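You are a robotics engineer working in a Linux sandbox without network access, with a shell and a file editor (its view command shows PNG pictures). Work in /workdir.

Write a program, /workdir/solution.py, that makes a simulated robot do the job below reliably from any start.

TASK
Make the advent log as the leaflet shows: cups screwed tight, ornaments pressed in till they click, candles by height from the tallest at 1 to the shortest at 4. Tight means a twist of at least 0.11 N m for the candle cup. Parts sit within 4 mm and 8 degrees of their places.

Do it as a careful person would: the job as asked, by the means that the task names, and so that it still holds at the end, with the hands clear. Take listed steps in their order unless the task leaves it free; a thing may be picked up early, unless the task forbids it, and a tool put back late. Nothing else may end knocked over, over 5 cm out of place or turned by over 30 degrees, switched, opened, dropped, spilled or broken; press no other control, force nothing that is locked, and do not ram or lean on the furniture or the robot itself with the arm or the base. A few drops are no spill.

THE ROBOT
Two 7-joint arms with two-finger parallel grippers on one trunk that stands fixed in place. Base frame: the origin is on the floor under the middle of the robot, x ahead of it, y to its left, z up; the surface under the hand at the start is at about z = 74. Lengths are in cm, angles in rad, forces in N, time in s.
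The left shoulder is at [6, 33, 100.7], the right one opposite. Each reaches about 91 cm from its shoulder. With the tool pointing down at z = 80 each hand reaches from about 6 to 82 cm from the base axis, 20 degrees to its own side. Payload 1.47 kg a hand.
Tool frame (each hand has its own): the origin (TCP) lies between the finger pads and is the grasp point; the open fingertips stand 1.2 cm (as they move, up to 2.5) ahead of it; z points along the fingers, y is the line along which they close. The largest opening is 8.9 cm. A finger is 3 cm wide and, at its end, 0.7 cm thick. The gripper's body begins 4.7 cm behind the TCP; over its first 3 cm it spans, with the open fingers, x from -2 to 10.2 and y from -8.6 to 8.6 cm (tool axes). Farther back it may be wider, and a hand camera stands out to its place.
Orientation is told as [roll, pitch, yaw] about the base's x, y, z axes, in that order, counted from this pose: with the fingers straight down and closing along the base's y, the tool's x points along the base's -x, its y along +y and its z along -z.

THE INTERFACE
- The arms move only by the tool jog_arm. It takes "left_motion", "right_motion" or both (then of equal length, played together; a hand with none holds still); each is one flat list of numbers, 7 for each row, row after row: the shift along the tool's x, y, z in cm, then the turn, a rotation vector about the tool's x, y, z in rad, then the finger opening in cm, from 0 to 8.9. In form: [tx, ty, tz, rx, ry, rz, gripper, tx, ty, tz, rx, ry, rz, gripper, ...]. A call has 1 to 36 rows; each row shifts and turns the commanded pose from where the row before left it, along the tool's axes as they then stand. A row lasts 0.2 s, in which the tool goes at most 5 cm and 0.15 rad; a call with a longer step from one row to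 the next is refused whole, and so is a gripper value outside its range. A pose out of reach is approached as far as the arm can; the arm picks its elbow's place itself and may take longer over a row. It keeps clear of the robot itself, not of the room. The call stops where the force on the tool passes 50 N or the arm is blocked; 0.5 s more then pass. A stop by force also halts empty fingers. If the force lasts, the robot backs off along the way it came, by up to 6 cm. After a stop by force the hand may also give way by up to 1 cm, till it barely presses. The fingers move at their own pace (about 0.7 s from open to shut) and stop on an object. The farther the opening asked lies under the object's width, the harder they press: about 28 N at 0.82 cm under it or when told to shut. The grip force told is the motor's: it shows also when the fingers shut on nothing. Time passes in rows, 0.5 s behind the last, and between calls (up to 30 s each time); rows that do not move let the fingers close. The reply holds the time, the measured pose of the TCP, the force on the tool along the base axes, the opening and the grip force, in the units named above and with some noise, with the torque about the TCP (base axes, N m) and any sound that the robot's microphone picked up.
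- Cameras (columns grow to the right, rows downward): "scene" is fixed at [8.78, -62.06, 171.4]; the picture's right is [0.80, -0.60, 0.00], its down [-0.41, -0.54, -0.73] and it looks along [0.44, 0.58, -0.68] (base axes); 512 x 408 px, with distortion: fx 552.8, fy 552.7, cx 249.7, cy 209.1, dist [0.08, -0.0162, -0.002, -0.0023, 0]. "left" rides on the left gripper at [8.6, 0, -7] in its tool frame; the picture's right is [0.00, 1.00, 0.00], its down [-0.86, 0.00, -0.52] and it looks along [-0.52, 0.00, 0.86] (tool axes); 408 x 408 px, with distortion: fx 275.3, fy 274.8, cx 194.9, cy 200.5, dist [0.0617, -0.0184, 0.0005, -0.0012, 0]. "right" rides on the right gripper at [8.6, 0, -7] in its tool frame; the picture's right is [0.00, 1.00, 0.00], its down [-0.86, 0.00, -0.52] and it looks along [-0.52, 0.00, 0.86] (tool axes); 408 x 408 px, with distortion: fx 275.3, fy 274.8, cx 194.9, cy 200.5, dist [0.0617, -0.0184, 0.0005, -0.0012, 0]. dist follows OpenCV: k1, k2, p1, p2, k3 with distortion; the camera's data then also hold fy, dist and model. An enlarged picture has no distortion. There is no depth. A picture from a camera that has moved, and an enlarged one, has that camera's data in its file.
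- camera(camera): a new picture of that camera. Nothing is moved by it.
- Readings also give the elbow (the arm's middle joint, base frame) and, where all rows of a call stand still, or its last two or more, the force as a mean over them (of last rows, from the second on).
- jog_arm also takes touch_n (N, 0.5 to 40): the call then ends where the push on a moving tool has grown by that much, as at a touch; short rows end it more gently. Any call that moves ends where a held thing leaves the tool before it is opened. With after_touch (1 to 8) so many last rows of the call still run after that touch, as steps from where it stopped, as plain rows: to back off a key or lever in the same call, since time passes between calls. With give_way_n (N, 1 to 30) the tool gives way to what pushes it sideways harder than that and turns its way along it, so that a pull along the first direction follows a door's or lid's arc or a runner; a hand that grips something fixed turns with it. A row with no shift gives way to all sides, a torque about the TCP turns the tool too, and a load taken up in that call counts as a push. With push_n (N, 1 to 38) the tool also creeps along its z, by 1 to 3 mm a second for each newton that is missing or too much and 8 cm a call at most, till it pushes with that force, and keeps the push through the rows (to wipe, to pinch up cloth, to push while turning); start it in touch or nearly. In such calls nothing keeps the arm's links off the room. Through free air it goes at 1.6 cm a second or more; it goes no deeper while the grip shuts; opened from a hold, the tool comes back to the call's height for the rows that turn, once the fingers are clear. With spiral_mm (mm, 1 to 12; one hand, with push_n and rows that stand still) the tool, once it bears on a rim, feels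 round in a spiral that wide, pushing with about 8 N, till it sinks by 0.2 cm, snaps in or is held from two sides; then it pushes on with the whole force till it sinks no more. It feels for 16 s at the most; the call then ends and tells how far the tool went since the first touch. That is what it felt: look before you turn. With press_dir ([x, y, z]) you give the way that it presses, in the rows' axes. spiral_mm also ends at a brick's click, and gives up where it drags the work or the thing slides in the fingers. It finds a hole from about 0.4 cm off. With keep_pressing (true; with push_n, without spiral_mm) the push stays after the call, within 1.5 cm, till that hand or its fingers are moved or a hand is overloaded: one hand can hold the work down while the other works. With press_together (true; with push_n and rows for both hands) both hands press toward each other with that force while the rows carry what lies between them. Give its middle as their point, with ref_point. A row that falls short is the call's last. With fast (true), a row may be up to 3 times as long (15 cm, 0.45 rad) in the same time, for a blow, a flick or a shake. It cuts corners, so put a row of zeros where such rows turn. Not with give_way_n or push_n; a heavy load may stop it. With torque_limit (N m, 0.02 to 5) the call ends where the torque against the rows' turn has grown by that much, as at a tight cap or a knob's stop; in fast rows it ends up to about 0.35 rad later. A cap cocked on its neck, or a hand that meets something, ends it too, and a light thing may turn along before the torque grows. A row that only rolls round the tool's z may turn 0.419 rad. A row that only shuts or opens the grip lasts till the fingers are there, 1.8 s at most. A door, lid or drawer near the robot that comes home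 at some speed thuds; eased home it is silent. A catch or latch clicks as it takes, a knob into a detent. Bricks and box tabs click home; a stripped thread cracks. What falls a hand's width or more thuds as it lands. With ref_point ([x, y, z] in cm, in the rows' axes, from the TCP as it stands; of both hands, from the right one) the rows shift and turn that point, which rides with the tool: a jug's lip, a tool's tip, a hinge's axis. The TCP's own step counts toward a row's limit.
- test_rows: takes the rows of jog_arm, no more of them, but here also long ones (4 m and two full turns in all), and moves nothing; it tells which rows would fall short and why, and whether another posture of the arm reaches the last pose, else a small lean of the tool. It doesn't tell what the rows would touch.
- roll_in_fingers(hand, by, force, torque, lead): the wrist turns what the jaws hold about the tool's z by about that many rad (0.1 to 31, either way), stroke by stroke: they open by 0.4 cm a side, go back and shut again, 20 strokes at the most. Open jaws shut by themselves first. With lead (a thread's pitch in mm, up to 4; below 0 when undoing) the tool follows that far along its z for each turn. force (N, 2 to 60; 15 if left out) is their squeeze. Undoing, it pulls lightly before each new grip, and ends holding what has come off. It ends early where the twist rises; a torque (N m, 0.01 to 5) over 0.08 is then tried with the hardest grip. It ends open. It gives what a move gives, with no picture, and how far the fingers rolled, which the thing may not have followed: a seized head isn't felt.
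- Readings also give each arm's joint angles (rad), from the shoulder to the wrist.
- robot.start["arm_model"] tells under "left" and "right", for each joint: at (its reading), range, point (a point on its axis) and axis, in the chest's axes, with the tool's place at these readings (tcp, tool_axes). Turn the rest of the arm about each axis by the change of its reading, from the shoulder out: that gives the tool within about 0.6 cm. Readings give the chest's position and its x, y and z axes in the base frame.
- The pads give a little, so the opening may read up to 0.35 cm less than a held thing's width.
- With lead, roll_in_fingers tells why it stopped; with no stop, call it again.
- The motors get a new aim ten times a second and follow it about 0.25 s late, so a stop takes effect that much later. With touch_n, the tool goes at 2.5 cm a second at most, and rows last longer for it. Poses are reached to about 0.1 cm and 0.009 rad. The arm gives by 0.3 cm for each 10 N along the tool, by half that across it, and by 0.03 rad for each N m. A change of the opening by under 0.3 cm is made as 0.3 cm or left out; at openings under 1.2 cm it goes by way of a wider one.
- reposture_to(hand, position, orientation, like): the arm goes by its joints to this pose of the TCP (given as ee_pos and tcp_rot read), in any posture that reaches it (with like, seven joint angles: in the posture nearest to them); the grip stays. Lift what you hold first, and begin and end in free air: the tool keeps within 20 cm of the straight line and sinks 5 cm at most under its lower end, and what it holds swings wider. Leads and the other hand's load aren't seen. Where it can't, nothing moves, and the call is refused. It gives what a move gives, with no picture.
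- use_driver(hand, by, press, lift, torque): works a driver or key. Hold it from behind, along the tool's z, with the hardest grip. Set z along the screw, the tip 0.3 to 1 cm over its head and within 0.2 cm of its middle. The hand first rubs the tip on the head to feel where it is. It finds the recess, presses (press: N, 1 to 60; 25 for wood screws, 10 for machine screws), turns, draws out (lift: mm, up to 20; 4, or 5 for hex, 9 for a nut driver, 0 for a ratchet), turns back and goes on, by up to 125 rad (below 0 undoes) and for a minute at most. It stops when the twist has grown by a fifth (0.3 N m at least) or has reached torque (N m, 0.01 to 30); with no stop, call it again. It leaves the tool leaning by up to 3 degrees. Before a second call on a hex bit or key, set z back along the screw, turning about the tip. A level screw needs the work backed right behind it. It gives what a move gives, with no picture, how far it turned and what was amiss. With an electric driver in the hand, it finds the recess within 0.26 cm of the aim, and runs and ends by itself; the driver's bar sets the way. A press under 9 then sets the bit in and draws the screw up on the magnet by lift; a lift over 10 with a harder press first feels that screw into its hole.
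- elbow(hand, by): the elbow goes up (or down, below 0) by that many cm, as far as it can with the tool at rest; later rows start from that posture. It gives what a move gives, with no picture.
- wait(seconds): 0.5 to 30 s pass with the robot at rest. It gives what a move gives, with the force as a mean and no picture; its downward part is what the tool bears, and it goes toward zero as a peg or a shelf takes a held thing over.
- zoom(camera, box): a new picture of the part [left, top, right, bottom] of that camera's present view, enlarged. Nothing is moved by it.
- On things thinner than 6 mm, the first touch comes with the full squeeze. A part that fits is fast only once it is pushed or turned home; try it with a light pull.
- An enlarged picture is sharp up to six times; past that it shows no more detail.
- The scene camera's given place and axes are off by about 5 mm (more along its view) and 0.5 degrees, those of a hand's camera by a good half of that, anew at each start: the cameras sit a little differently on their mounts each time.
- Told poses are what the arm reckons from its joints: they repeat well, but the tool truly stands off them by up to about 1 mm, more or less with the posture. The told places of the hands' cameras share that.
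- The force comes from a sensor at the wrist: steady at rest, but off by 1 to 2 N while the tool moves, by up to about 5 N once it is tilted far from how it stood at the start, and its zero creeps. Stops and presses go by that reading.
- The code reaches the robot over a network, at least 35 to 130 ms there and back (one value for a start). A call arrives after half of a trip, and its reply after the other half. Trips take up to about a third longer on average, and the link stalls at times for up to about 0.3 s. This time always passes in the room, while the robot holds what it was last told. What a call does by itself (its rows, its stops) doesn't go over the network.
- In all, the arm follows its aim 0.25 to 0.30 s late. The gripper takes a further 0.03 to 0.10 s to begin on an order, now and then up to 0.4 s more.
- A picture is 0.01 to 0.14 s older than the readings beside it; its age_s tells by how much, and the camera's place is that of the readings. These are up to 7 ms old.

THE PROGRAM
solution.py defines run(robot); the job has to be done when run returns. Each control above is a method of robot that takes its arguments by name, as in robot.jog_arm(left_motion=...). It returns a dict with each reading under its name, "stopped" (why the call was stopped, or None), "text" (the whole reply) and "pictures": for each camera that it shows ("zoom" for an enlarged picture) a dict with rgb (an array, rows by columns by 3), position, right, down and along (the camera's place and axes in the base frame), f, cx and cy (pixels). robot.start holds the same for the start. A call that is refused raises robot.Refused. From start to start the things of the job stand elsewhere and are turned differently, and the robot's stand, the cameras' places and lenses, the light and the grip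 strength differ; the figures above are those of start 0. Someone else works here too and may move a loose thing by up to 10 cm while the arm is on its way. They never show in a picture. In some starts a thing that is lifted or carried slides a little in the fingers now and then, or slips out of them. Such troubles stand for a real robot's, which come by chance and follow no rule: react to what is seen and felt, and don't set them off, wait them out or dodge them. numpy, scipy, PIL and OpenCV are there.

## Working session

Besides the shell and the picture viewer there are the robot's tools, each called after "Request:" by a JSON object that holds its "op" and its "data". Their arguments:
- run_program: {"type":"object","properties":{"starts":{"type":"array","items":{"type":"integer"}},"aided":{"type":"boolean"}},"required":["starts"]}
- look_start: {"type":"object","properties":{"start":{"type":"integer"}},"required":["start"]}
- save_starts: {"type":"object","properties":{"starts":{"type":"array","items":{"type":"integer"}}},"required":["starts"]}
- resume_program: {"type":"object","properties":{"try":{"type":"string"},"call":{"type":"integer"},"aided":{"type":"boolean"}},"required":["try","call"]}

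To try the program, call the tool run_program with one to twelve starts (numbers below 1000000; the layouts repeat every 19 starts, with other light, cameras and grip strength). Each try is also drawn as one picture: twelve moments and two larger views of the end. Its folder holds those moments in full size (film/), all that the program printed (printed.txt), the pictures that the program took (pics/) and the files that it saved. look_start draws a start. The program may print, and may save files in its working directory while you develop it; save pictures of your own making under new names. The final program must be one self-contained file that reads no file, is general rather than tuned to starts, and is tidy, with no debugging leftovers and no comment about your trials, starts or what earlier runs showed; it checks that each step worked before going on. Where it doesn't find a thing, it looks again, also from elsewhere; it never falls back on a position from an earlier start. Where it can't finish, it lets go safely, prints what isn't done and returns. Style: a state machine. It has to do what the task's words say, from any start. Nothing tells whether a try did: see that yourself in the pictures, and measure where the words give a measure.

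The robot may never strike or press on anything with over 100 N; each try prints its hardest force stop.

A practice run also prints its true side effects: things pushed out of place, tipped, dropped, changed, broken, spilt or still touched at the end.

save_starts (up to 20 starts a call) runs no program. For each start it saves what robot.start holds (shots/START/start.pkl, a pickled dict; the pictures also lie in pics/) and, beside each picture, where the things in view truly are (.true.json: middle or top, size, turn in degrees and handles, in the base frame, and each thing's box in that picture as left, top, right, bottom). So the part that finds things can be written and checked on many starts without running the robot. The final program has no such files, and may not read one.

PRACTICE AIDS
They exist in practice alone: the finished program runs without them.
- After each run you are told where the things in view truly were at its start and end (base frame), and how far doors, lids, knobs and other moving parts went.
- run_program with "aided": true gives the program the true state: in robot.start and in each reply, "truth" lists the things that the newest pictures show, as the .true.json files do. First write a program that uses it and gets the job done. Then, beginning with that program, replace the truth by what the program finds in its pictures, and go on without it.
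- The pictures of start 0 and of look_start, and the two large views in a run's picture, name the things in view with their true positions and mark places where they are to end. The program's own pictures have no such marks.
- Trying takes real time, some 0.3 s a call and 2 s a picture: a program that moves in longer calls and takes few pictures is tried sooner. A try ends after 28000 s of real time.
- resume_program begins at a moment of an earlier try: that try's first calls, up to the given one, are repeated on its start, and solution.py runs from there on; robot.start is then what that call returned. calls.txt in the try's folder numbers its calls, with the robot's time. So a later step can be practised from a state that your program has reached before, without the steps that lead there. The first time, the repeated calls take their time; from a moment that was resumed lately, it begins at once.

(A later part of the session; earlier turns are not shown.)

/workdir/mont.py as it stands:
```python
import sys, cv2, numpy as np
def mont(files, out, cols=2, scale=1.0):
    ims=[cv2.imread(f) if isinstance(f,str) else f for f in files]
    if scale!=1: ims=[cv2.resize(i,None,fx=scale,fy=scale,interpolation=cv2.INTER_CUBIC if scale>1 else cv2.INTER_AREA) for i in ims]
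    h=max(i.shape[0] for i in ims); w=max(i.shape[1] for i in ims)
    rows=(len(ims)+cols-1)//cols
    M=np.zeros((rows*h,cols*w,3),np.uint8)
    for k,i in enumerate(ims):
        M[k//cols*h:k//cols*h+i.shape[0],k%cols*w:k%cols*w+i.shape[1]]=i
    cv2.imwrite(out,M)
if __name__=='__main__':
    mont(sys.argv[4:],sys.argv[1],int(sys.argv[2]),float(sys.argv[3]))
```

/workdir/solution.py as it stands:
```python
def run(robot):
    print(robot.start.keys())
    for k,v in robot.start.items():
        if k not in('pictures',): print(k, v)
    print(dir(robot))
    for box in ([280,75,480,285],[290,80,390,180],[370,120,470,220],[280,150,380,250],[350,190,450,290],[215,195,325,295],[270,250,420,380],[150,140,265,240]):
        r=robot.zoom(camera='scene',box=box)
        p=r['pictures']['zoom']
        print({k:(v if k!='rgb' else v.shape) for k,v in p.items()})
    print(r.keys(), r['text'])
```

View /workdir/v/a.png

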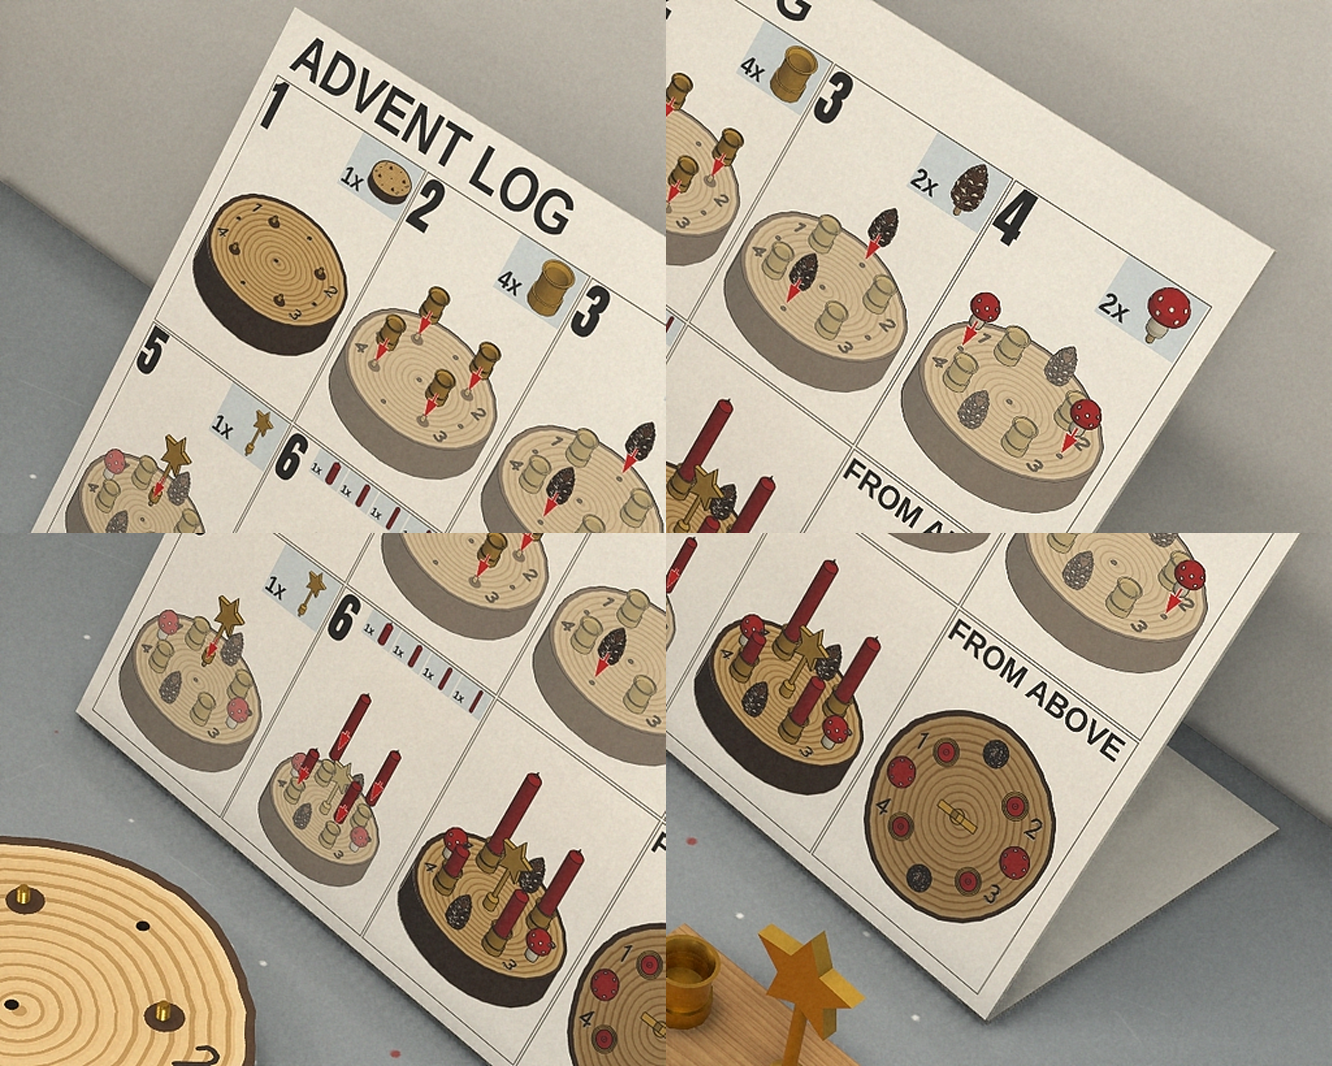

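View /workdir/v/b.png

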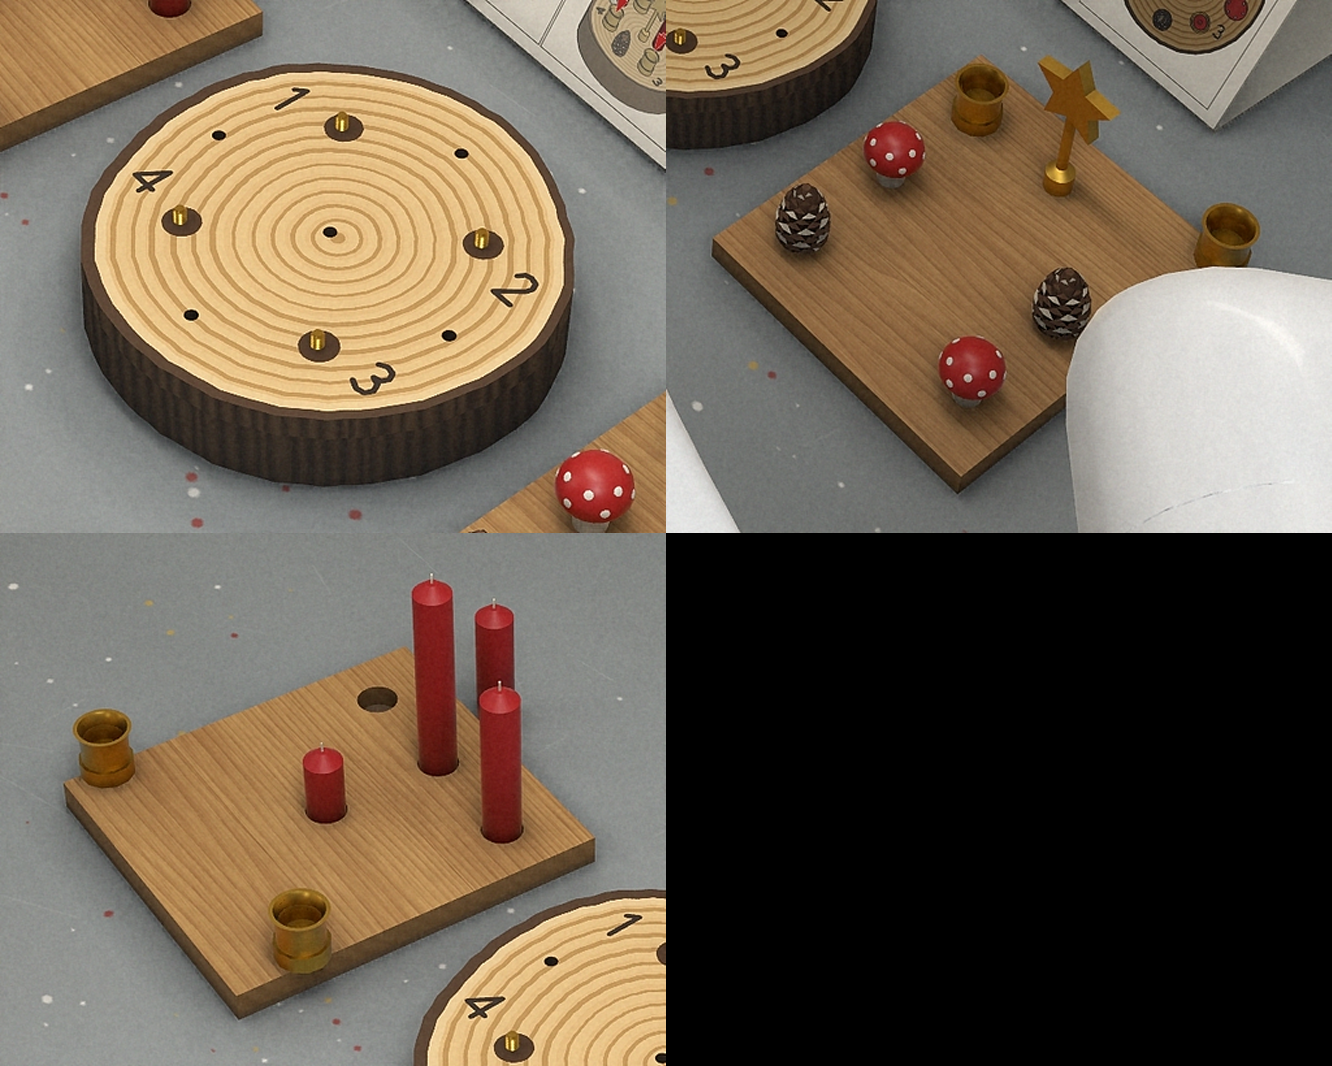

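```bash
cd /workdir; python3 mont.py v/a.png 3 1 shots/{1,2,3,4,5,6,7,8,9}/pics/000_scene.png; python3 mont.py v/b.png 3 1 shots/{10,11,12,13,14,15,16,17,18}/pics/000_scene.png
python3 - <<'E'
import json,pickle
for s in range(19):
    st=pickle.load(open(f'shots/{s}/start.pkl','rb'))
    print('==',s,st['left_ee_pos'],st['right_ee_pos'],st['left_tcp_rot'],st['right_tcp_rot'],st['chest position'],st['pictures']['scene']['position'],st['pictures']['scene']['along'])
    seen={}
    for c in ('scene','left','right'):
        for t in json.load(open(f'shots/{s}/pics/000_{c}.true.json'))['things']:
            seen[(t['name'],tuple(t['centre']))]=t
    print('; '.join(f"{t['name'].split()[0] if t['name'].split()[-1]=='candle' else t['name'].split()[-1]} {t['centre'][0]},{t['centre'][1]},{t['foot_top_z'][0]} y{t['yaw']:.0f}"+(f" T{t['tilt']}" if t['tilt'] else '') for t in seen.values()))
E
```

```text
== 0 [25.5, 54.98, 103.23] [37.75, -57.38, 108.01] [0.0, 0.0, -0.002] [0.0, 0.0, 0.002] [0.0, -0.02, 100.71] [  8.78 -62.06 171.4 ] [ 0.4411  0.5817 -0.6834]
slice 66.1,6.5,74.0 y-88; tallest 71.6,31.5,74.4 y86; tall 71.2,25.6,74.4 y86; short 76.9,33.9,74.0 y-1; shortest 65.1,32.0,74.4 y86; cup 57.9,41.0,75.6 y76; cup 58.6,24.2,75.6 y-83; cup 72.7,-10.5,75.6 y92; cup 76.2,-24.9,75.6 y-107; cone 59.7,-11.0,74.5 y-88; cone 66.6,-22.7,74.5 y-88; toadstool 66.2,-10.7,74.5 y-88; toadstool 60.2,-23.0,74.5 y-88; pick 72.9,-16.5,74.5 y-88; half 70.3,-69.9,74.4 y-90
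== 1 [47.87, 9.81, 102.44] [35.43, -16.75, 109.63] [0.0, 0.0, 0.0] [0.0, 0.0, 0.0] [0.01, -0.01, 100.7] [ 34.58 -68.51 149.69] [ 0.2072  0.6769 -0.7063]
slice 59.8,-7.0,74.0 y-90; tallest 69.2,16.5,74.4 y74; tall 67.5,10.8,74.4 y74; short 70.9,22.3,74.4 y74; shortest 63.0,18.4,74.4 y74; cup 61.8,23.4,75.6 y-88; cup 47.9,13.6,73.3 y-107 T89; cup 71.1,-24.2,73.4 y-100 T86; cup 68.6,-37.6,75.6 y124; cone 52.5,-20.2,73.3 y-41 T106; cone 59.0,-38.1,74.5 y-83; toadstool 57.5,-26.2,74.5 y-83; toadstool 52.5,-38.9,74.5 y-83; pick 64.7,-31.4,74.5 y-83; board 63.0,18.4,74.0 y-106; board 58.3,-32.2,74.0 y-83
== 2 [40.41, 22.5, 106.91] [44.08, -14.19, 102.14] [-0.002, 0.0, 0.002] [-0.002, -0.003, 0.007] [0.0, -0.0, 100.68] [  -5.17 -100.4   110.91] [ 0.5079  0.8382 -0.1984]
slice 62.4,9.0,74.0 y-92; tallest 69.1,33.0,74.4 y73; tall 67.3,27.3,74.4 y73; short 70.9,38.7,74.4 y73; shortest 62.9,35.0,74.4 y73; cup 56.5,38.7,75.6 y-42; cup 55.3,28.5,75.6 y-120; cup 68.1,-7.0,75.6 y151; cup 74.6,-24.4,73.4 y76 T86; cone 52.8,-11.0,74.5 y-83; cone 59.3,-25.7,74.4 y111 T2; toadstool 59.2,-10.2,74.5 y-83; toadstool 46.0,-23.4,73.2 y-178 T100; pick 66.4,-15.4,74.5 y-83; board 60.0,-16.2,74.0 y-83; board 62.9,35.0,74.0 y-107
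== 3 [38.05, 9.35, 109.29] [58.87, -31.42, 100.54] [0.0, -0.002, 0.002] [0.0, -0.002, 0.0] [0.0, 0.0, 100.71] [ -20.63 -154.35  231.48] [ 0.344   0.6696 -0.6583]
slice 59.0,-5.8,74.0 y-91; tallest 67.3,17.0,74.4 y90; tall 67.3,11.0,74.4 y90; short 67.3,23.0,74.4 y90; shortest 60.8,17.0,74.4 y90; cup 57.1,30.1,73.4 y18 T86; cup 51.9,8.8,75.6 y54; cup 64.0,-23.7,75.6 y14; cup 68.3,-43.8,73.4 y176 T86; cone 52.4,-26.0,74.5 y-84; cone 52.5,-43.0,73.0 y-155 T105; toadstool 58.9,-25.3,74.5 y-84; toadstool 43.9,-24.7,73.3 y-173 T157; pick 65.9,-30.6,74.5 y-84; board 59.5,-31.3,74.0 y-84; board 60.8,17.0,74.0 y-90
== 4 [26.36, 54.17, 110.03] [42.46, -18.42, 103.27] [0.0, 0.0, 0.0] [0.002, -0.002, 0.002] [0.01, 0.01, 100.69] [ 24.78  35.38 186.38] [ 0.3255 -0.2622 -0.9085]
slice 62.3,3.2,74.0 y-12; tallest 75.4,29.9,74.4 y92; tall 75.6,23.9,74.4 y92; short 75.3,35.9,74.4 y92; shortest 68.9,29.7,74.4 y92; cup 63.9,33.5,75.6 y-23; cup 60.0,25.1,75.6 y-143; cup 72.3,-15.0,75.6 y90; cup 79.5,-28.6,73.4 y84 T86; cone 59.3,-15.0,74.5 y-90; cone 46.2,-19.6,73.2 y-80 T106; toadstool 65.8,-15.0,74.5 y-90; toadstool 55.9,-35.1,72.9 y-142 T127; pick 72.3,-21.0,74.5 y-90; board 65.8,-21.0,74.0 y-90
== 5 [43.48, 15.94, 107.07] [34.71, -60.93, 104.75] [0.0, 0.0, 0.0] [0.0, 0.0, 0.001] [0.0, 0.02, 100.71] [  18.3  -110.65  175.03] [ 0.2837  0.7519 -0.5951]
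slice 60.1,-0.8,74.0 y-95; tallest 67.3,22.0,74.4 y90; tall 67.3,16.0,74.4 y90; short 63.1,32.1,74.0 y-97; shortest 60.8,22.0,74.4 y90; cup 56.2,27.3,75.6 y-80; cup 56.8,16.4,75.6 y84; cup 74.1,-21.3,73.4 y114 T86; cup 67.3,-32.0,75.6 y90; cone 75.1,-34.0,73.3 y-81 T106; toadstool 60.8,-20.0,74.5 y-90; toadstool 54.3,-32.0,74.5 y-90; pick 67.3,-26.0,74.5 y-90; board 60.8,22.0,74.0 y-90; half 65.3,-79.9,74.4 y-90
== 6 [45.08, 10.27, 102.51] [42.34, -27.73, 104.76] [0.002, 0.0, -0.002] [-0.002, 0.0, 0.002] [0.0, -0.02, 100.71] [ -2.81 -69.03 186.61] [ 0.5199  0.459  -0.7204]
slice 64.0,-7.1,74.0 y6; tallest 70.8,19.1,74.4 y97; tall 71.5,13.1,74.4 y97; short 77.0,25.7,74.0 y154; shortest 64.4,18.3,74.4 y97; cup 59.7,25.9,75.6 y-179; cup 59.8,13.1,75.6 y146; cup 77.7,-25.3,74.0 y-117; cup 67.5,-30.8,75.6 y80; cone 78.2,-30.0,73.3 y51 T106; cone 83.0,-43.2,73.3 y-71 T106; toadstool 65.8,-25.0,74.5 y-90; toadstool 59.3,-37.0,74.5 y-90; pick 72.3,-31.0,74.5 y-90; board 64.4,18.3,74.0 y-83; board 65.8,-31.0,74.0 y-90
== 7 [40.74, 21.84, 103.98] [43.78, -14.99, 104.16] [0.0, 0.0, 0.0] [0.0, 0.0, 0.0] [0.0, -0.0, 100.69] [ 23.85 -95.62 155.11] [ 0.2755  0.8094 -0.5186]
slice 52.7,8.2,74.0 y76; tallest 67.3,32.0,74.4 y90; tall 67.3,26.0,74.4 y90; shortest 60.8,32.0,74.4 y90; cup 56.8,44.8,73.4 y-15 T86; cup 54.6,29.5,75.6 y50; cup 67.3,-10.0,75.6 y90; cup 67.3,-22.0,75.6 y90; cone 77.8,-21.9,73.0 y51 T105; cone 60.8,-22.0,74.5 y-90; toadstool 60.8,-10.0,74.5 y-90; toadstool 50.5,-16.3,74.5 y145; pick 67.3,-16.0,74.5 y-90; board 60.8,-16.0,74.0 y-90; board 60.8,32.0,74.0 y-90
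== 8 [26.22, 54.3, 110.13] [45.86, -65.8, 109.24] [0.0, 0.0, 0.0] [0.0, 0.0, 0.0] [-0.02, -0.01, 100.69] [ 26.64 -79.41 174.7 ] [ 0.2816  0.6745 -0.6825]
slice 59.4,2.6,74.0 y-94; tallest 74.8,26.6,74.4 y77; tall 73.4,20.7,74.4 y77; short 76.2,32.4,74.4 y77; shortest 68.5,28.1,74.4 y77; cup 63.2,30.9,75.6 y152; cup 63.9,20.5,75.6 y106; cup 79.4,-19.5,73.4 y62 T86; cup 67.9,-22.1,75.6 y-58; cone 59.3,-15.0,74.5 y-90; toadstool 65.8,-15.0,74.5 y-90; toadstool 50.6,-18.0,73.1 y166 T127; pick 72.3,-21.0,74.5 y-90; half 70.3,-75.0,74.4 y-90
== 9 [46.18, 23.45, 105.83] [46.45, -65.1, 102.67] [0.0, 0.0, 0.0] [0.0, 0.0, 0.0] [0.02, -0.0, 100.7] [ 34.63 -74.71 166.6 ] [ 0.2277  0.6893 -0.6878]
slice 65.3,5.0,74.0 y-88; tallest 72.6,27.6,74.4 y88; tall 72.4,21.6,74.4 y88; short 72.8,33.6,74.4 y88; shortest 66.1,27.8,74.4 y88; cup 64.5,34.5,75.6 y-47; cup 53.1,26.2,73.4 y60 T86; cup 72.9,-14.5,75.6 y85; cup 74.0,-28.9,75.6 y-80; cone 67.2,-8.3,72.9 y11 T75; cone 82.5,-22.8,73.3 y-9 T106; toadstool 54.4,-11.9,73.3 y163 T99; toadstool 58.9,-25.3,74.5 y-95; pick 72.4,-20.4,74.5 y-95; half 70.3,-74.9,74.4 y-90; board 66.1,27.8,74.0 y-92
== 10 [45.97, 27.17, 100.1] [46.22, -65.41, 109.14] [-0.002, -0.002, -0.002] [0.0, 0.0, 0.0] [-0.0, -0.01, 100.69] [ 23.16 -32.3  185.39] [ 0.3552  0.3479 -0.8677]
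slice 63.5,4.7,74.0 y-179; tallest 74.8,26.8,74.4 y87; tall 74.5,20.8,74.4 y87; short 75.1,32.8,74.4 y87; shortest 68.3,27.1,74.4 y87; cup 66.6,36.1,75.6 y45; cup 61.5,24.5,75.6 y-104; cup 78.2,-21.5,73.4 y-78 T86; cup 72.4,-30.3,75.6 y-78; cone 58.6,-10.2,73.3 y9 T106; cone 65.3,-28.5,74.5 y-83; toadstool 63.9,-16.6,74.5 y-83; toadstool 58.9,-29.3,74.5 y-83; pick 68.1,-7.2,72.0 y176 T78; board 68.3,27.1,74.0 y-93; half 70.3,-74.9,74.4 y-90
== 11 [25.93, 54.56, 110.36] [44.22, -13.69, 101.65] [0.0, 0.002, 0.002] [0.0, 0.0, 0.0] [-0.0, -0.0, 100.71] [  1.3  -58.48 193.07] [ 0.4123  0.4707 -0.7801]
slice 59.4,5.1,74.0 y-90; tallest 65.0,29.0,74.4 y97; tall 65.7,23.0,74.4 y97; short 64.4,34.9,74.4 y97; shortest 58.6,28.2,74.4 y97; cup 55.4,33.5,75.6 y115; cup 54.8,25.8,75.6 y105; cup 66.1,-16.8,75.6 y91; cup 74.3,-27.8,73.4 y-77 T86; cone 53.1,-16.9,74.5 y-89; cone 59.7,-28.8,74.5 y-89; toadstool 59.6,-16.8,74.5 y-89; toadstool 53.2,-28.9,74.5 y-89; pick 67.0,-8.6,73.5 y-80 T93; board 59.7,-22.8,74.0 y-89
== 12 [43.72, 15.02, 102.06] [43.2, -16.57, 103.53] [0.0, 0.0, 0.002] [0.0, 0.0, 0.002] [0.01, -0.0, 100.69] [ 12.47 -68.05 138.69] [ 0.541   0.6307 -0.5564]
slice 63.0,-1.6,74.0 y-88; tallest 66.4,22.0,74.4 y89; tall 66.3,16.0,74.4 y89; short 71.2,31.1,74.0 y159; shortest 59.9,22.1,74.4 y89; cup 55.0,24.8,75.6 y-54; cup 51.2,14.1,75.6 y44; cup 70.5,-17.2,75.6 y8; cup 72.1,-35.6,74.0 y-9; cone 54.3,-20.0,74.5 y-90; cone 64.7,-38.4,73.0 y-82 T105; toadstool 60.8,-20.0,74.5 y-90; toadstool 54.3,-32.0,74.5 y-90; pick 66.5,-15.5,72.0 y55 T78; board 59.9,22.1,74.0 y-91; board 60.8,-26.0,74.0 y-90
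== 13 [40.39, 22.66, 109.63] [45.52, -66.24, 100.33] [0.0, -0.002, 0.002] [0.0, 0.0, 0.002] [-0.0, -0.01, 100.69] [ 26.91 -78.59 161.69] [ 0.3143  0.7    -0.6413]
slice 64.8,3.8,74.0 y-92; tallest 72.3,27.0,74.4 y90; tall 72.3,21.0,74.4 y90; short 76.3,37.0,74.0 y147; shortest 65.8,27.0,74.4 y90; cup 62.9,39.9,73.4 y2 T86; cup 53.9,19.0,73.6 y113 T39; cup 67.9,-22.3,75.6 y122; cup 72.8,-27.4,75.6 y94; cone 59.0,-16.4,74.5 y-86; cone 66.4,-27.9,74.5 y-86; toadstool 50.4,-24.2,73.1 y-167 T99; pick 83.1,-25.6,73.5 y-61 T93; half 70.3,-74.9,74.4 y-90; board 74.3,-75.5,74.0 y-90; board 65.8,27.0,74.0 y-90
== 14 [37.7, 26.72, 107.48] [45.29, -9.53, 102.47] [0.001, 0.002, -0.004] [0.0, 0.0, 0.002] [-0.01, -0.01, 100.7] [ 15.06 -69.56 116.12] [ 0.4346  0.819  -0.3748]
slice 61.6,8.6,74.0 y-89; tallest 66.3,31.9,74.4 y92; tall 66.5,25.9,74.4 y92; short 66.0,37.9,74.4 y92; shortest 59.8,31.7,74.4 y92; cup 53.2,34.6,75.6 y161; cup 46.0,27.3,73.4 y90 T86; cup 70.3,-7.0,75.6 y86; cup 75.1,-21.0,73.3 y93 T89; cone 48.8,-8.0,73.5 y-140 T88; cone 60.9,-21.0,74.5 y-89; toadstool 60.7,-9.0,74.5 y-89; toadstool 49.8,-25.6,73.3 y-144 T99; pick 67.3,-14.9,74.5 y-89; board 60.8,-15.0,74.0 y-89; board 59.8,31.7,74.0 y-88
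== 15 [44.0, 14.39, 104.3] [46.64, -23.09, 100.64] [0.0, 0.0, 0.0] [0.0, 0.0, 0.0] [0.0, -0.01, 100.71] [ -4.01 -83.21 223.27] [ 0.3602  0.5022 -0.7862]
slice 61.2,-1.2,74.0 y-98; tallest 67.3,22.0,74.4 y90; tall 67.3,16.0,74.4 y90; short 72.3,32.3,74.0 y-72; shortest 60.8,22.0,74.4 y90; cup 57.7,30.9,75.6 y-120; cup 51.7,18.2,75.6 y110; cup 69.7,-18.8,75.6 y166; cup 74.2,-32.2,73.4 y-90 T86; cone 53.8,-19.9,74.5 y-89; cone 61.9,-37.0,73.0 y-13 T105; toadstool 60.3,-19.8,74.5 y-89; toadstool 53.9,-31.9,74.5 y-89; pick 73.4,-21.2,73.5 y-16 T93; board 60.4,-25.8,74.0 y-89; board 60.8,22.0,74.0 y-90
== 16 [44.67, 12.04, 101.91] [38.11, -26.14, 110.48] [0.0, 0.0, 0.0] [0.0, -0.001, 0.0] [0.01, -0.01, 100.72] [  14.53 -101.98  152.75] [ 0.3317  0.78   -0.5305]
slice 59.8,-7.0,74.0 y-90; tallest 67.6,20.3,74.4 y78; tall 66.3,14.4,74.4 y78; short 68.8,26.1,74.4 y78; shortest 61.2,21.6,74.4 y78; cup 56.9,24.9,75.6 y39; cup 53.5,10.6,73.4 y175 T86; cup 69.1,-20.1,73.6 y131 T43; cup 66.9,-34.8,75.6 y89; cone 47.5,-29.7,73.3 y147 T106; cone 60.8,-37.0,74.5 y-90; toadstool 60.8,-25.0,74.5 y-90; toadstool 54.3,-37.0,74.5 y-90; pick 51.4,-20.0,73.6 y-67 T93; board 61.2,21.6,74.0 y-102; board 60.8,-31.0,74.0 y-90
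== 17 [46.62, 26.17, 102.73] [45.36, -66.39, 101.67] [0.002, -0.002, 0.001] [0.0, 0.0, 0.0] [0.01, 0.01, 100.7] [ 23.67 -72.16 166.48] [ 0.3101  0.6476 -0.6961]
slice 68.7,3.2,74.0 y-88; tallest 73.5,27.7,74.4 y93; tall 73.8,21.7,74.4 y93; short 73.2,33.7,74.4 y93; shortest 67.0,27.4,74.4 y93; cup 61.6,34.3,75.6 y-61; cup 61.3,23.2,75.6 y173; cup 80.4,-16.4,73.3 y-77 T89; cup 68.0,-22.1,75.6 y100; cone 51.0,-13.2,73.2 y176 T88; cone 65.8,-27.0,74.5 y-90; toadstool 51.8,-17.6,73.4 y152 T157; toadstool 61.0,-32.4,73.3 y-18 T99; pick 72.3,-21.0,74.5 y-90; half 70.3,-74.9,74.4 y-90; board 67.0,27.4,74.0 y-87
== 18 [42.11, 19.21, 101.22] [41.89, -19.69, 106.35] [0.0, -0.002, 0.0] [0.0, -0.001, 0.0] [0.01, 0.0, 100.68] [ 31.   -75.51 139.42] [ 0.2917  0.7628 -0.5771]
slice 57.0,0.3,74.0 y-89; tallest 68.4,24.5,74.4 y100; tall 69.5,18.6,74.4 y100; short 67.3,30.5,74.4 y100; shortest 62.0,23.4,74.4 y100; cup 54.2,29.7,75.6 y-138; cup 56.7,16.3,75.6 y100; cup 62.9,-26.5,75.6 y52; cup 68.6,-39.0,73.4 y5 T86; cone 54.3,-20.0,74.5 y-90; cone 72.4,-10.3,73.0 y122 T105; toadstool 60.8,-20.0,74.5 y-90; toadstool 74.0,-25.0,74.0 y26 T180; pick 67.3,-26.0,74.5 y-90; board 62.0,23.4,74.0 y-80; board 60.8,-26.0,74.0 y-90
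```

View /workdir/v/a.png

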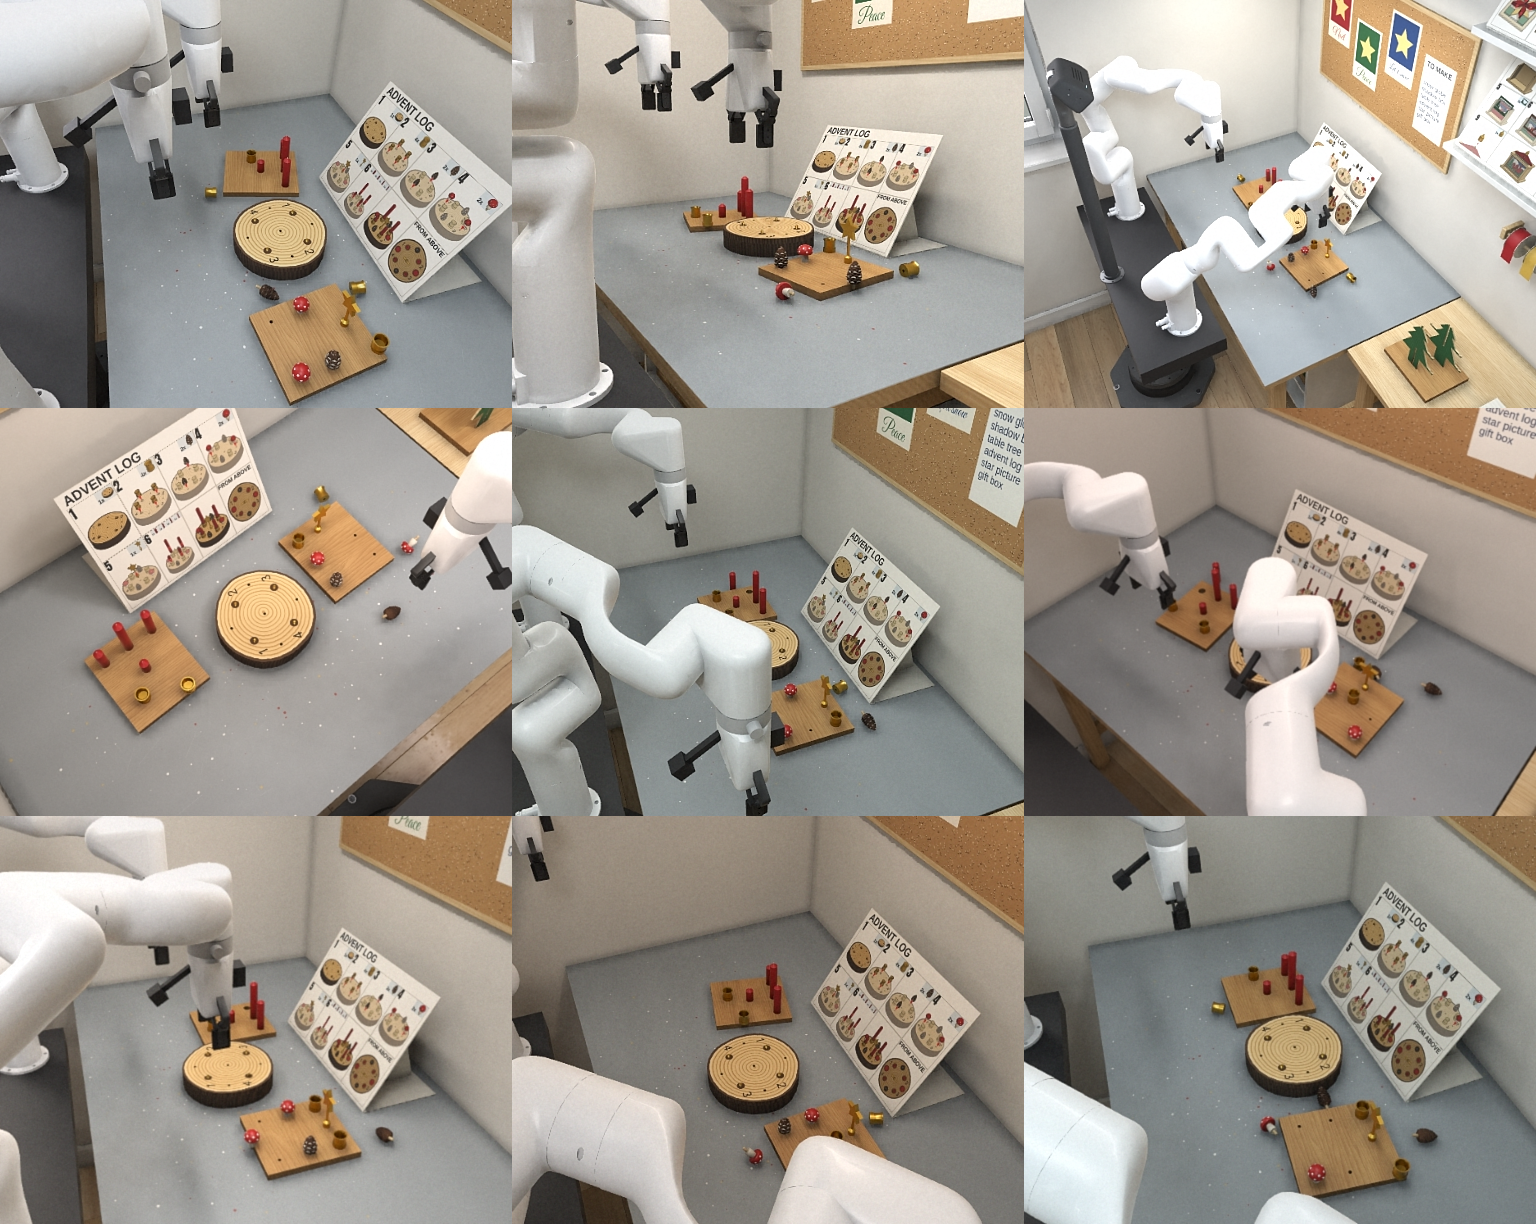

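View /workdir/v/b.png

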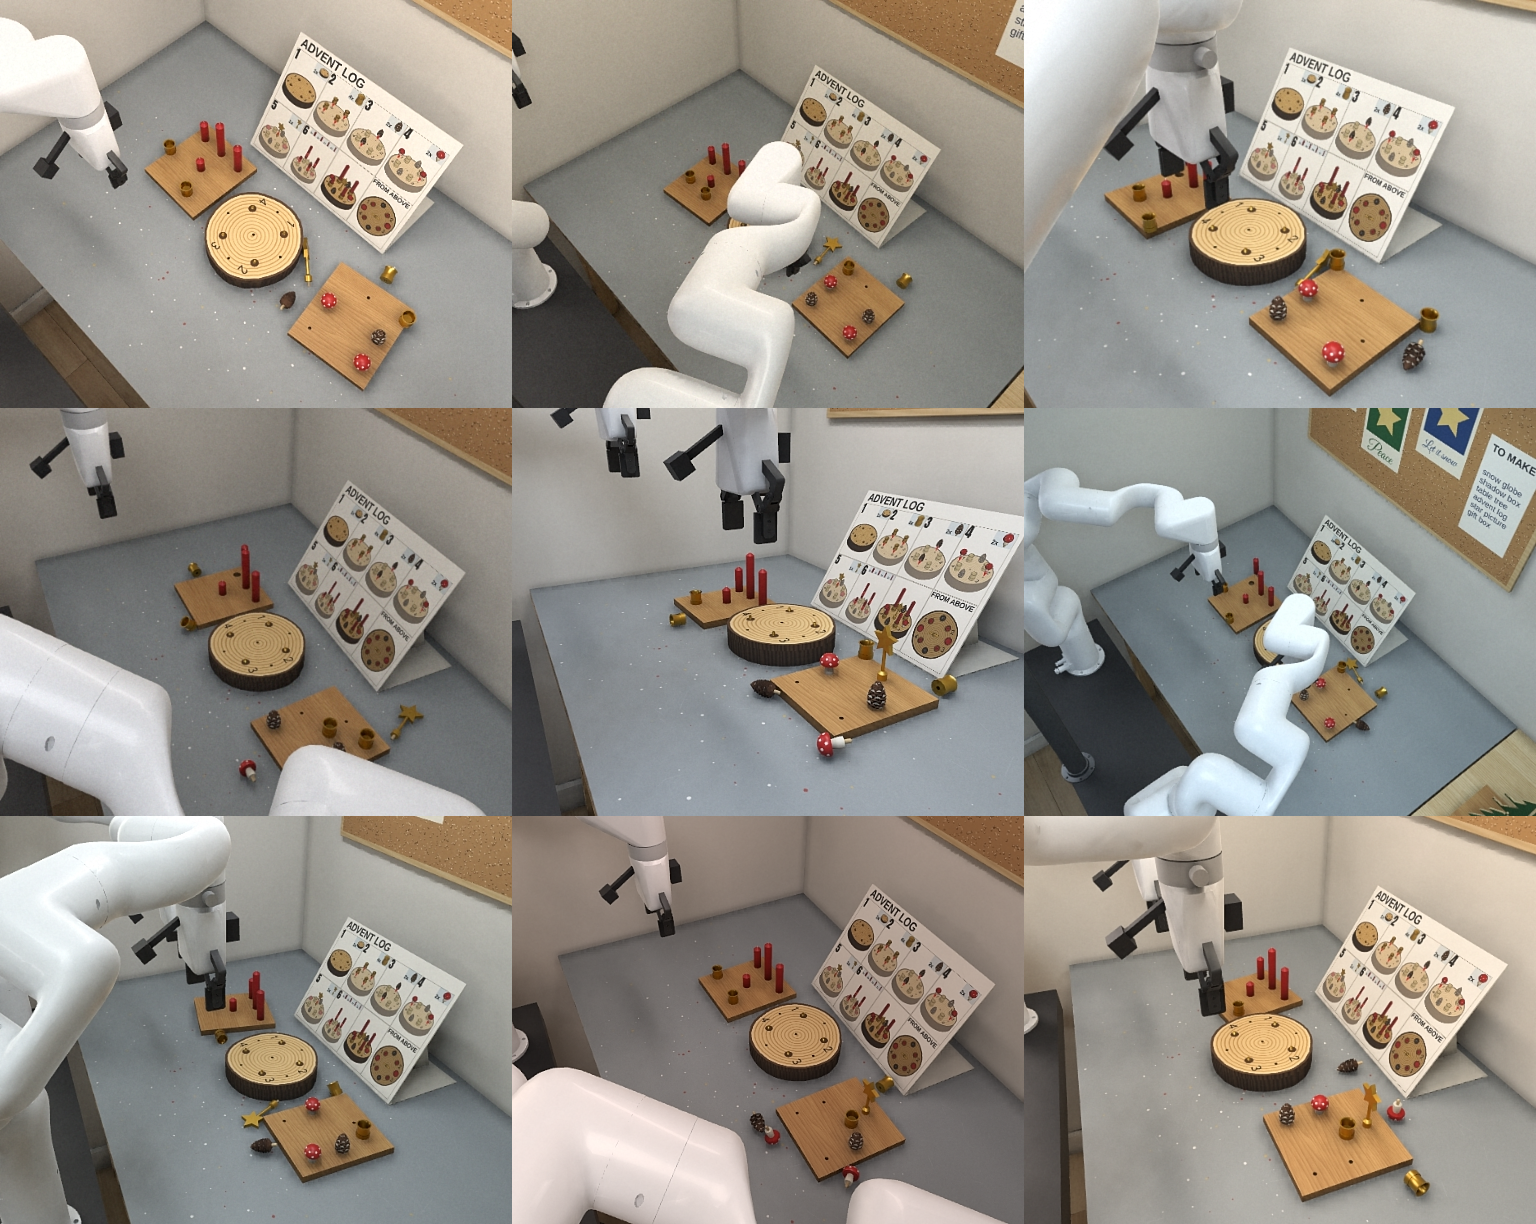

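```bash
cd /workdir
cat > devlib.py <<'E'
import numpy as np, time, pickle, math
from scipy.spatial.transform import Rotation as Rot
R0=np.diag([-1.,1,-1])
def rot_of(rpy): return Rot.from_euler('xyz',rpy).as_matrix()@R0
def rpy_of(R): return Rot.from_matrix(R@R0).as_euler('xyz')
class Dev:
    def __init__(s,robot):
        s.r=robot; s.last=dict(robot.start); s.grip={'left':8.9,'right':8.9}; s.pics=[]
    def upd(s,r):
        s.last.update(r); return r
    def pose(s,h): return np.array(s.last[h+'_ee_pos']),rot_of(s.last[h+'_tcp_rot'])
    def rows(s,h,way,grip=None,step=4.0,turn=0.13):
        p,R=s.pose(h); out=[]
        g=s.grip[h] if grip is None else grip
        for q,Q in way:
            q=np.array(q,float); Q=R if Q is None else Q
            rv=Rot.from_matrix(R.T@Q).as_rotvec()
            n=max(1,math.ceil(max(np.linalg.norm(q-p)/step,np.linalg.norm(rv)/turn)))
            d=(q-p)/n; dR=Rot.from_rotvec(rv/n).as_matrix()
            for i in range(n):
                out.append([*(R.T@d),*(rv/n),g]); R=R@dR
            p=q
        s.grip[h]=g
        return out
    def go(s,h,way,grip=None,step=4.0,turn=0.13,**kw):
        rows=s.rows(h,way,grip,step,turn)
        for i in range(0,len(rows),36):
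            r=s.upd(s.r.jog_arm(**{h+'_motion':[float(x) for row in rows[i:i+36] for x in row]},**kw))
            if r['stopped']: print('STOP',r['stopped']); break
        return r
    def hold(s,h,n=1,grip=None,**kw):
        if grip is not None: s.grip[h]=grip
        return s.upd(s.r.jog_arm(**{h+'_motion':[0,0,0,0,0,0,s.grip[h]]*n},**kw))
    def cam(s,h):
        p,R=s.pose(h)
        a=np.array([-0.5186,0,0.855]); 
        return p+R@np.array([8.6,0,-7]),R@np.array([[0,1,0],np.cross(a,[0,1,0]),a]).T
    def zoom(s,h,pt,size):
        c,C=s.cam(h); v=C.T@(np.array(pt)-c); P=s.r.start['pictures'][h]
        u=P['f']*v[:2]/v[2]+[P['cx'],P['cy']]; w=max(34,P['f']*size/v[2]/2)
        u=np.clip(u,w,408-w)
        r=s.r.zoom(camera=h,box=[int(u[0]-w),int(u[1]-w),int(u[0]+w),int(u[1]+w)])
        return r
    def show(s,h,tag=''):
        L=s.last; print(tag,'t',L['time'],L[h+'_ee_pos'],L[h+'_tcp_rot'],'F',L[h+'_wrist_force'],'T',L[h+'_ft_torque'],'w',L[h+'_width'],L[h+'_grasp_force'],'stop',L['stopped'])
def look_pose(pt,dist,yaw,elev):
    """tool pose whose camera sees pt in its middle from dist, elev degrees above horizon"""
    pitch=-np.radians(58.76-elev)
    R=rot_of([0,pitch,np.radians(yaw)])
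    a=R@np.array([-0.5186,0,0.855])
    return np.array(pt)-a*dist-R@np.array([8.6,0,-7]),R
E
cat > exp.py <<'E'
def run(robot):
    d=Dev(robot)
    t0=time.time()
    r=d.go('right',[([52,-17,92],rot_of([0,0,0]))])
    print(r['text']); print(r['pictures'].keys(), time.time()-t0)
    print({k:v for k,v in r['pictures']['right'].items() if k!='rgb'} if 'right' in r['pictures'] else None)
    r=robot.camera(camera='right'); print(r.keys(), r['text'], time.time()-t0)
    print({k:v for k,v in r['pictures']['right'].items() if k!='rgb'}); print(r['truth'])
    # side-on looks
    p,R=look_pose([63,-17,77],26,0,25); print(p)
    d.go('right',[(p,R)]); d.show('right')
    for pt,sz in (([59.7,-11,77.8],6),([60.2,-23,77.3],6),([72.9,-16.5,80.5],12),([72.7,-10.5,77],5)):
        r=d.zoom('right',pt,sz); print({k:v for k,v in r['pictures']['zoom'].items() if k!='rgb'}, time.time()-t0)
    d.go('right',[([45,-30,100],rot_of([0,0,0]))])
    p,R=look_pose([66.1,6.5,78.5],28,0,85); print(p)
    d.go('left',[([45,30,105],None),(p,R)]); d.show('left')
    d.zoom('left',[66.1,6.5,78.5],24)
    d.zoom('left',[66.1,6.5,78.5],8)
    p,R=look_pose([62,32,77],26,0,25); print(p)
    d.go('left',[([45,30,105],None),(p,R)]); d.show('left')
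    for pt,sz in (([58.6,24.2,77],5),([65.1,32,77.3],7),([71.6,31.5,80.6],15)):
        r=d.zoom('left',pt,sz)
    print(time.time()-t0)
E
cat devlib.py exp.py > solution.py
```

```text
(no output)
```

Request:
{"op": "run_program", "data": {"starts": [0], "aided": true}}

```text
start 0: the program ran to its end; ended at 14 s after 15 calls; force stops 0; side effects: none; picture: runs/003_start0/film.png
truly, at the start (base frame, cm): log slice middle [66.1, 6.5, 76.6], turned -88.0 degrees; tallest candle middle [71.6, 31.5, 80.6], turned 86.0 degrees; tall candle middle [71.2, 25.6, 79.4], turned 86.0 degrees; short candle middle [76.9, 33.9, 77.7], turned -1.0 degrees; shortest candle middle [65.1, 32.0, 76.9], turned 86.0 degrees; candle cup middle [57.9, 41.0, 77.0], turned 76.0 degrees; candle cup middle [58.6, 24.2, 77.0], turned -83.0 degrees; candle cup middle [72.7, -10.5, 77.0], turned 92.0 degrees; candle cup middle [76.2, -24.9, 77.0], turned -107.0 degrees; frosted cone middle [59.7, -11.0, 77.2], turned -88.0 degrees; frosted cone middle [66.6, -22.7, 77.2], turned -88.0 degrees; wooden toadstool middle [66.2, -10.7, 76.8], turned -88.0 degrees; wooden toadstool middle [60.2, -23.0, 76.8], turned -88.0 degrees; star pick middle [72.9, -16.5, 79.9], turned -88.0 degrees; two-hook tree half middle [70.3, -69.9, 85.0], turned -90.0 degrees
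truly, at the end (base frame, cm): log slice middle [66.1, 6.5, 76.6], turned -88.0 degrees; tallest candle middle [71.6, 31.5, 80.6], turned 86.0 degrees; tall candle middle [71.2, 25.6, 79.4], turned 86.0 degrees; short candle middle [76.9, 33.9, 77.7], turned -1.0 degrees; shortest candle middle [65.1, 32.0, 76.9], turned 86.0 degrees; candle cup middle [57.9, 41.0, 77.0], turned 76.0 degrees; candle cup middle [58.6, 24.2, 77.0], turned -83.0 degrees; candle cup middle [76.2, -24.9, 77.0], turned -107.0 degrees; frosted cone middle [59.7, -11.0, 77.2], turned -88.0 degrees; frosted cone middle [66.6, -22.7, 77.2], turned -88.0 degrees; wooden toadstool middle [60.2, -23.0, 76.8], turned -88.0 degrees; star pick middle [72.9, -16.5, 79.9], turned -88.0 degrees; candle board middle [65.1, 32.0, 74.8], turned -94.0 degrees; pick board middle [66.4, -16.7, 74.8], turned -88.0 degrees
2.0, 'tilt': 0, 'foot_top_z': [75.6, 78.4]}, {'name': 'candle cup', 'centre': [76.2, -24.9, 77.0], 'size': [3.0, 3.0, 2.8], 'yaw': -107.0, 'tilt': 0, 'foot_top_z': [75.6, 78.4]}, {'name': 'frosted cone', 'centre': [59.7, -11.0, 77.2], 'size': [2.9, 2.9, 5.5], 'yaw': -88.0, 'tilt': 0, 'foot_top_z': [74.5, 80.0]}, {'name': 'frosted cone', 'centre': [66.6, -22.7, 77.2], 'size': [2.9, 2.9, 5.5], 'yaw': -88.0, 'tilt': 0, 'foot_top_z': [74.5, 80.0]}, {'name': 'wooden toadstool', 'centre': [66.2, -10.7, 76.8], 'size': [3.3, 3.3, 4.7], 'yaw': -88.0, 'tilt': 0, 'foot_top_z': [74.5, 79.2]}, {'name': 'wooden toadstool', 'centre': [60.2, -23.0, 76.8], 'size': [3.3, 3.3, 4.7], 'yaw': -88.0, 'tilt': 0, 'foot_top_z': [74.5, 79.2]}, {'name': 'star pick', 'centre': [72.9, -16.5, 79.9], 'size': [4.9, 1.6, 10.9], 'yaw': -88.0, 'tilt': 0, 'foot_top_z': [74.5, 85.4]}, {'name': 'pick board', 'centre': [66.4, -16.7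, 74.8], 'size': [18.0, 20.0, 1.6], 'yaw': -88.0, 'tilt': 0, 'foot_top_z': [74.0, 75.6]}]
[ 50.47636392 -17.          86.94791377]
 t 4.7 [50.41, -17.0, 86.94] [0.004, -0.595, -0.002] F [-0.2, 0.4, -0.1] T [-0.06, -0.05, -0.03] w 8.88 0.1 stop None
{'position': array([ 39.36, -16.97,  87.81]), 'right': array([-4.0e-04,  1.0e+00,  5.4e-03]), 'down': array([ 0.417 , -0.0047,  0.9089]), 'along': array([ 0.9089,  0.0026, -0.417 ]), 'f': 1538.4, 'cx': -193.7, 'cy': 254.2, 'age_s': 0.027} 6.463465690612793
{'position': array([ 39.37, -16.97,  87.81]), 'right': array([-3.0e-04,  1.0e+00,  5.4e-03]), 'down': array([ 0.4172, -0.0048,  0.9088]), 'along': array([ 0.9088,  0.0025, -0.4172]), 'f': 1604.7, 'cx': 616.7, 'cy': 270.8, 'age_s': 0.044} 6.888787269592285
{'position': array([ 39.37, -16.96,  87.81]), 'right': array([-3.0e-04,  1.0e+00,  5.3e-03]), 'down': array([ 0.4173, -0.0046,  0.9088]), 'along': array([ 0.9088,  0.0025, -0.4173]), 'f': 1144.3, 'cx': 191.1, 'cy': -39.7, 'age_s': 0.017} 7.255161762237549
{'position': array([ 39.38, -16.95,  87.82]), 'right': array([-5.0e-04,  1.0e+00,  5.2e-03]), 'down': array([ 0.4173, -0.0045,  0.9088]), 'along': array([ 0.9088,  0.0026, -0.4173]), 'f': 1654.6, 'cx': -96.0, 'cy': 20.9, 'age_s': 0.044} 7.622828006744385
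[68.27905752  6.5        96.31210771]
 t 10.6 [61.27, 13.57, 98.91] [-0.004, 0.318, 0.0] F [0.2, 0.4, 0.4] T [-0.06, 0.02, 0.0] w 8.88 0.1 stop None
[49.47636392 32.         86.94791377]
 t 14.1 [49.47, 32.07, 87.1] [0.007, -0.59, -0.008] F [-0.3, -0.9, -0.2] T [0.12, -0.08, 0.08] w 8.88 0.1 stop None
22.394234657287598
```

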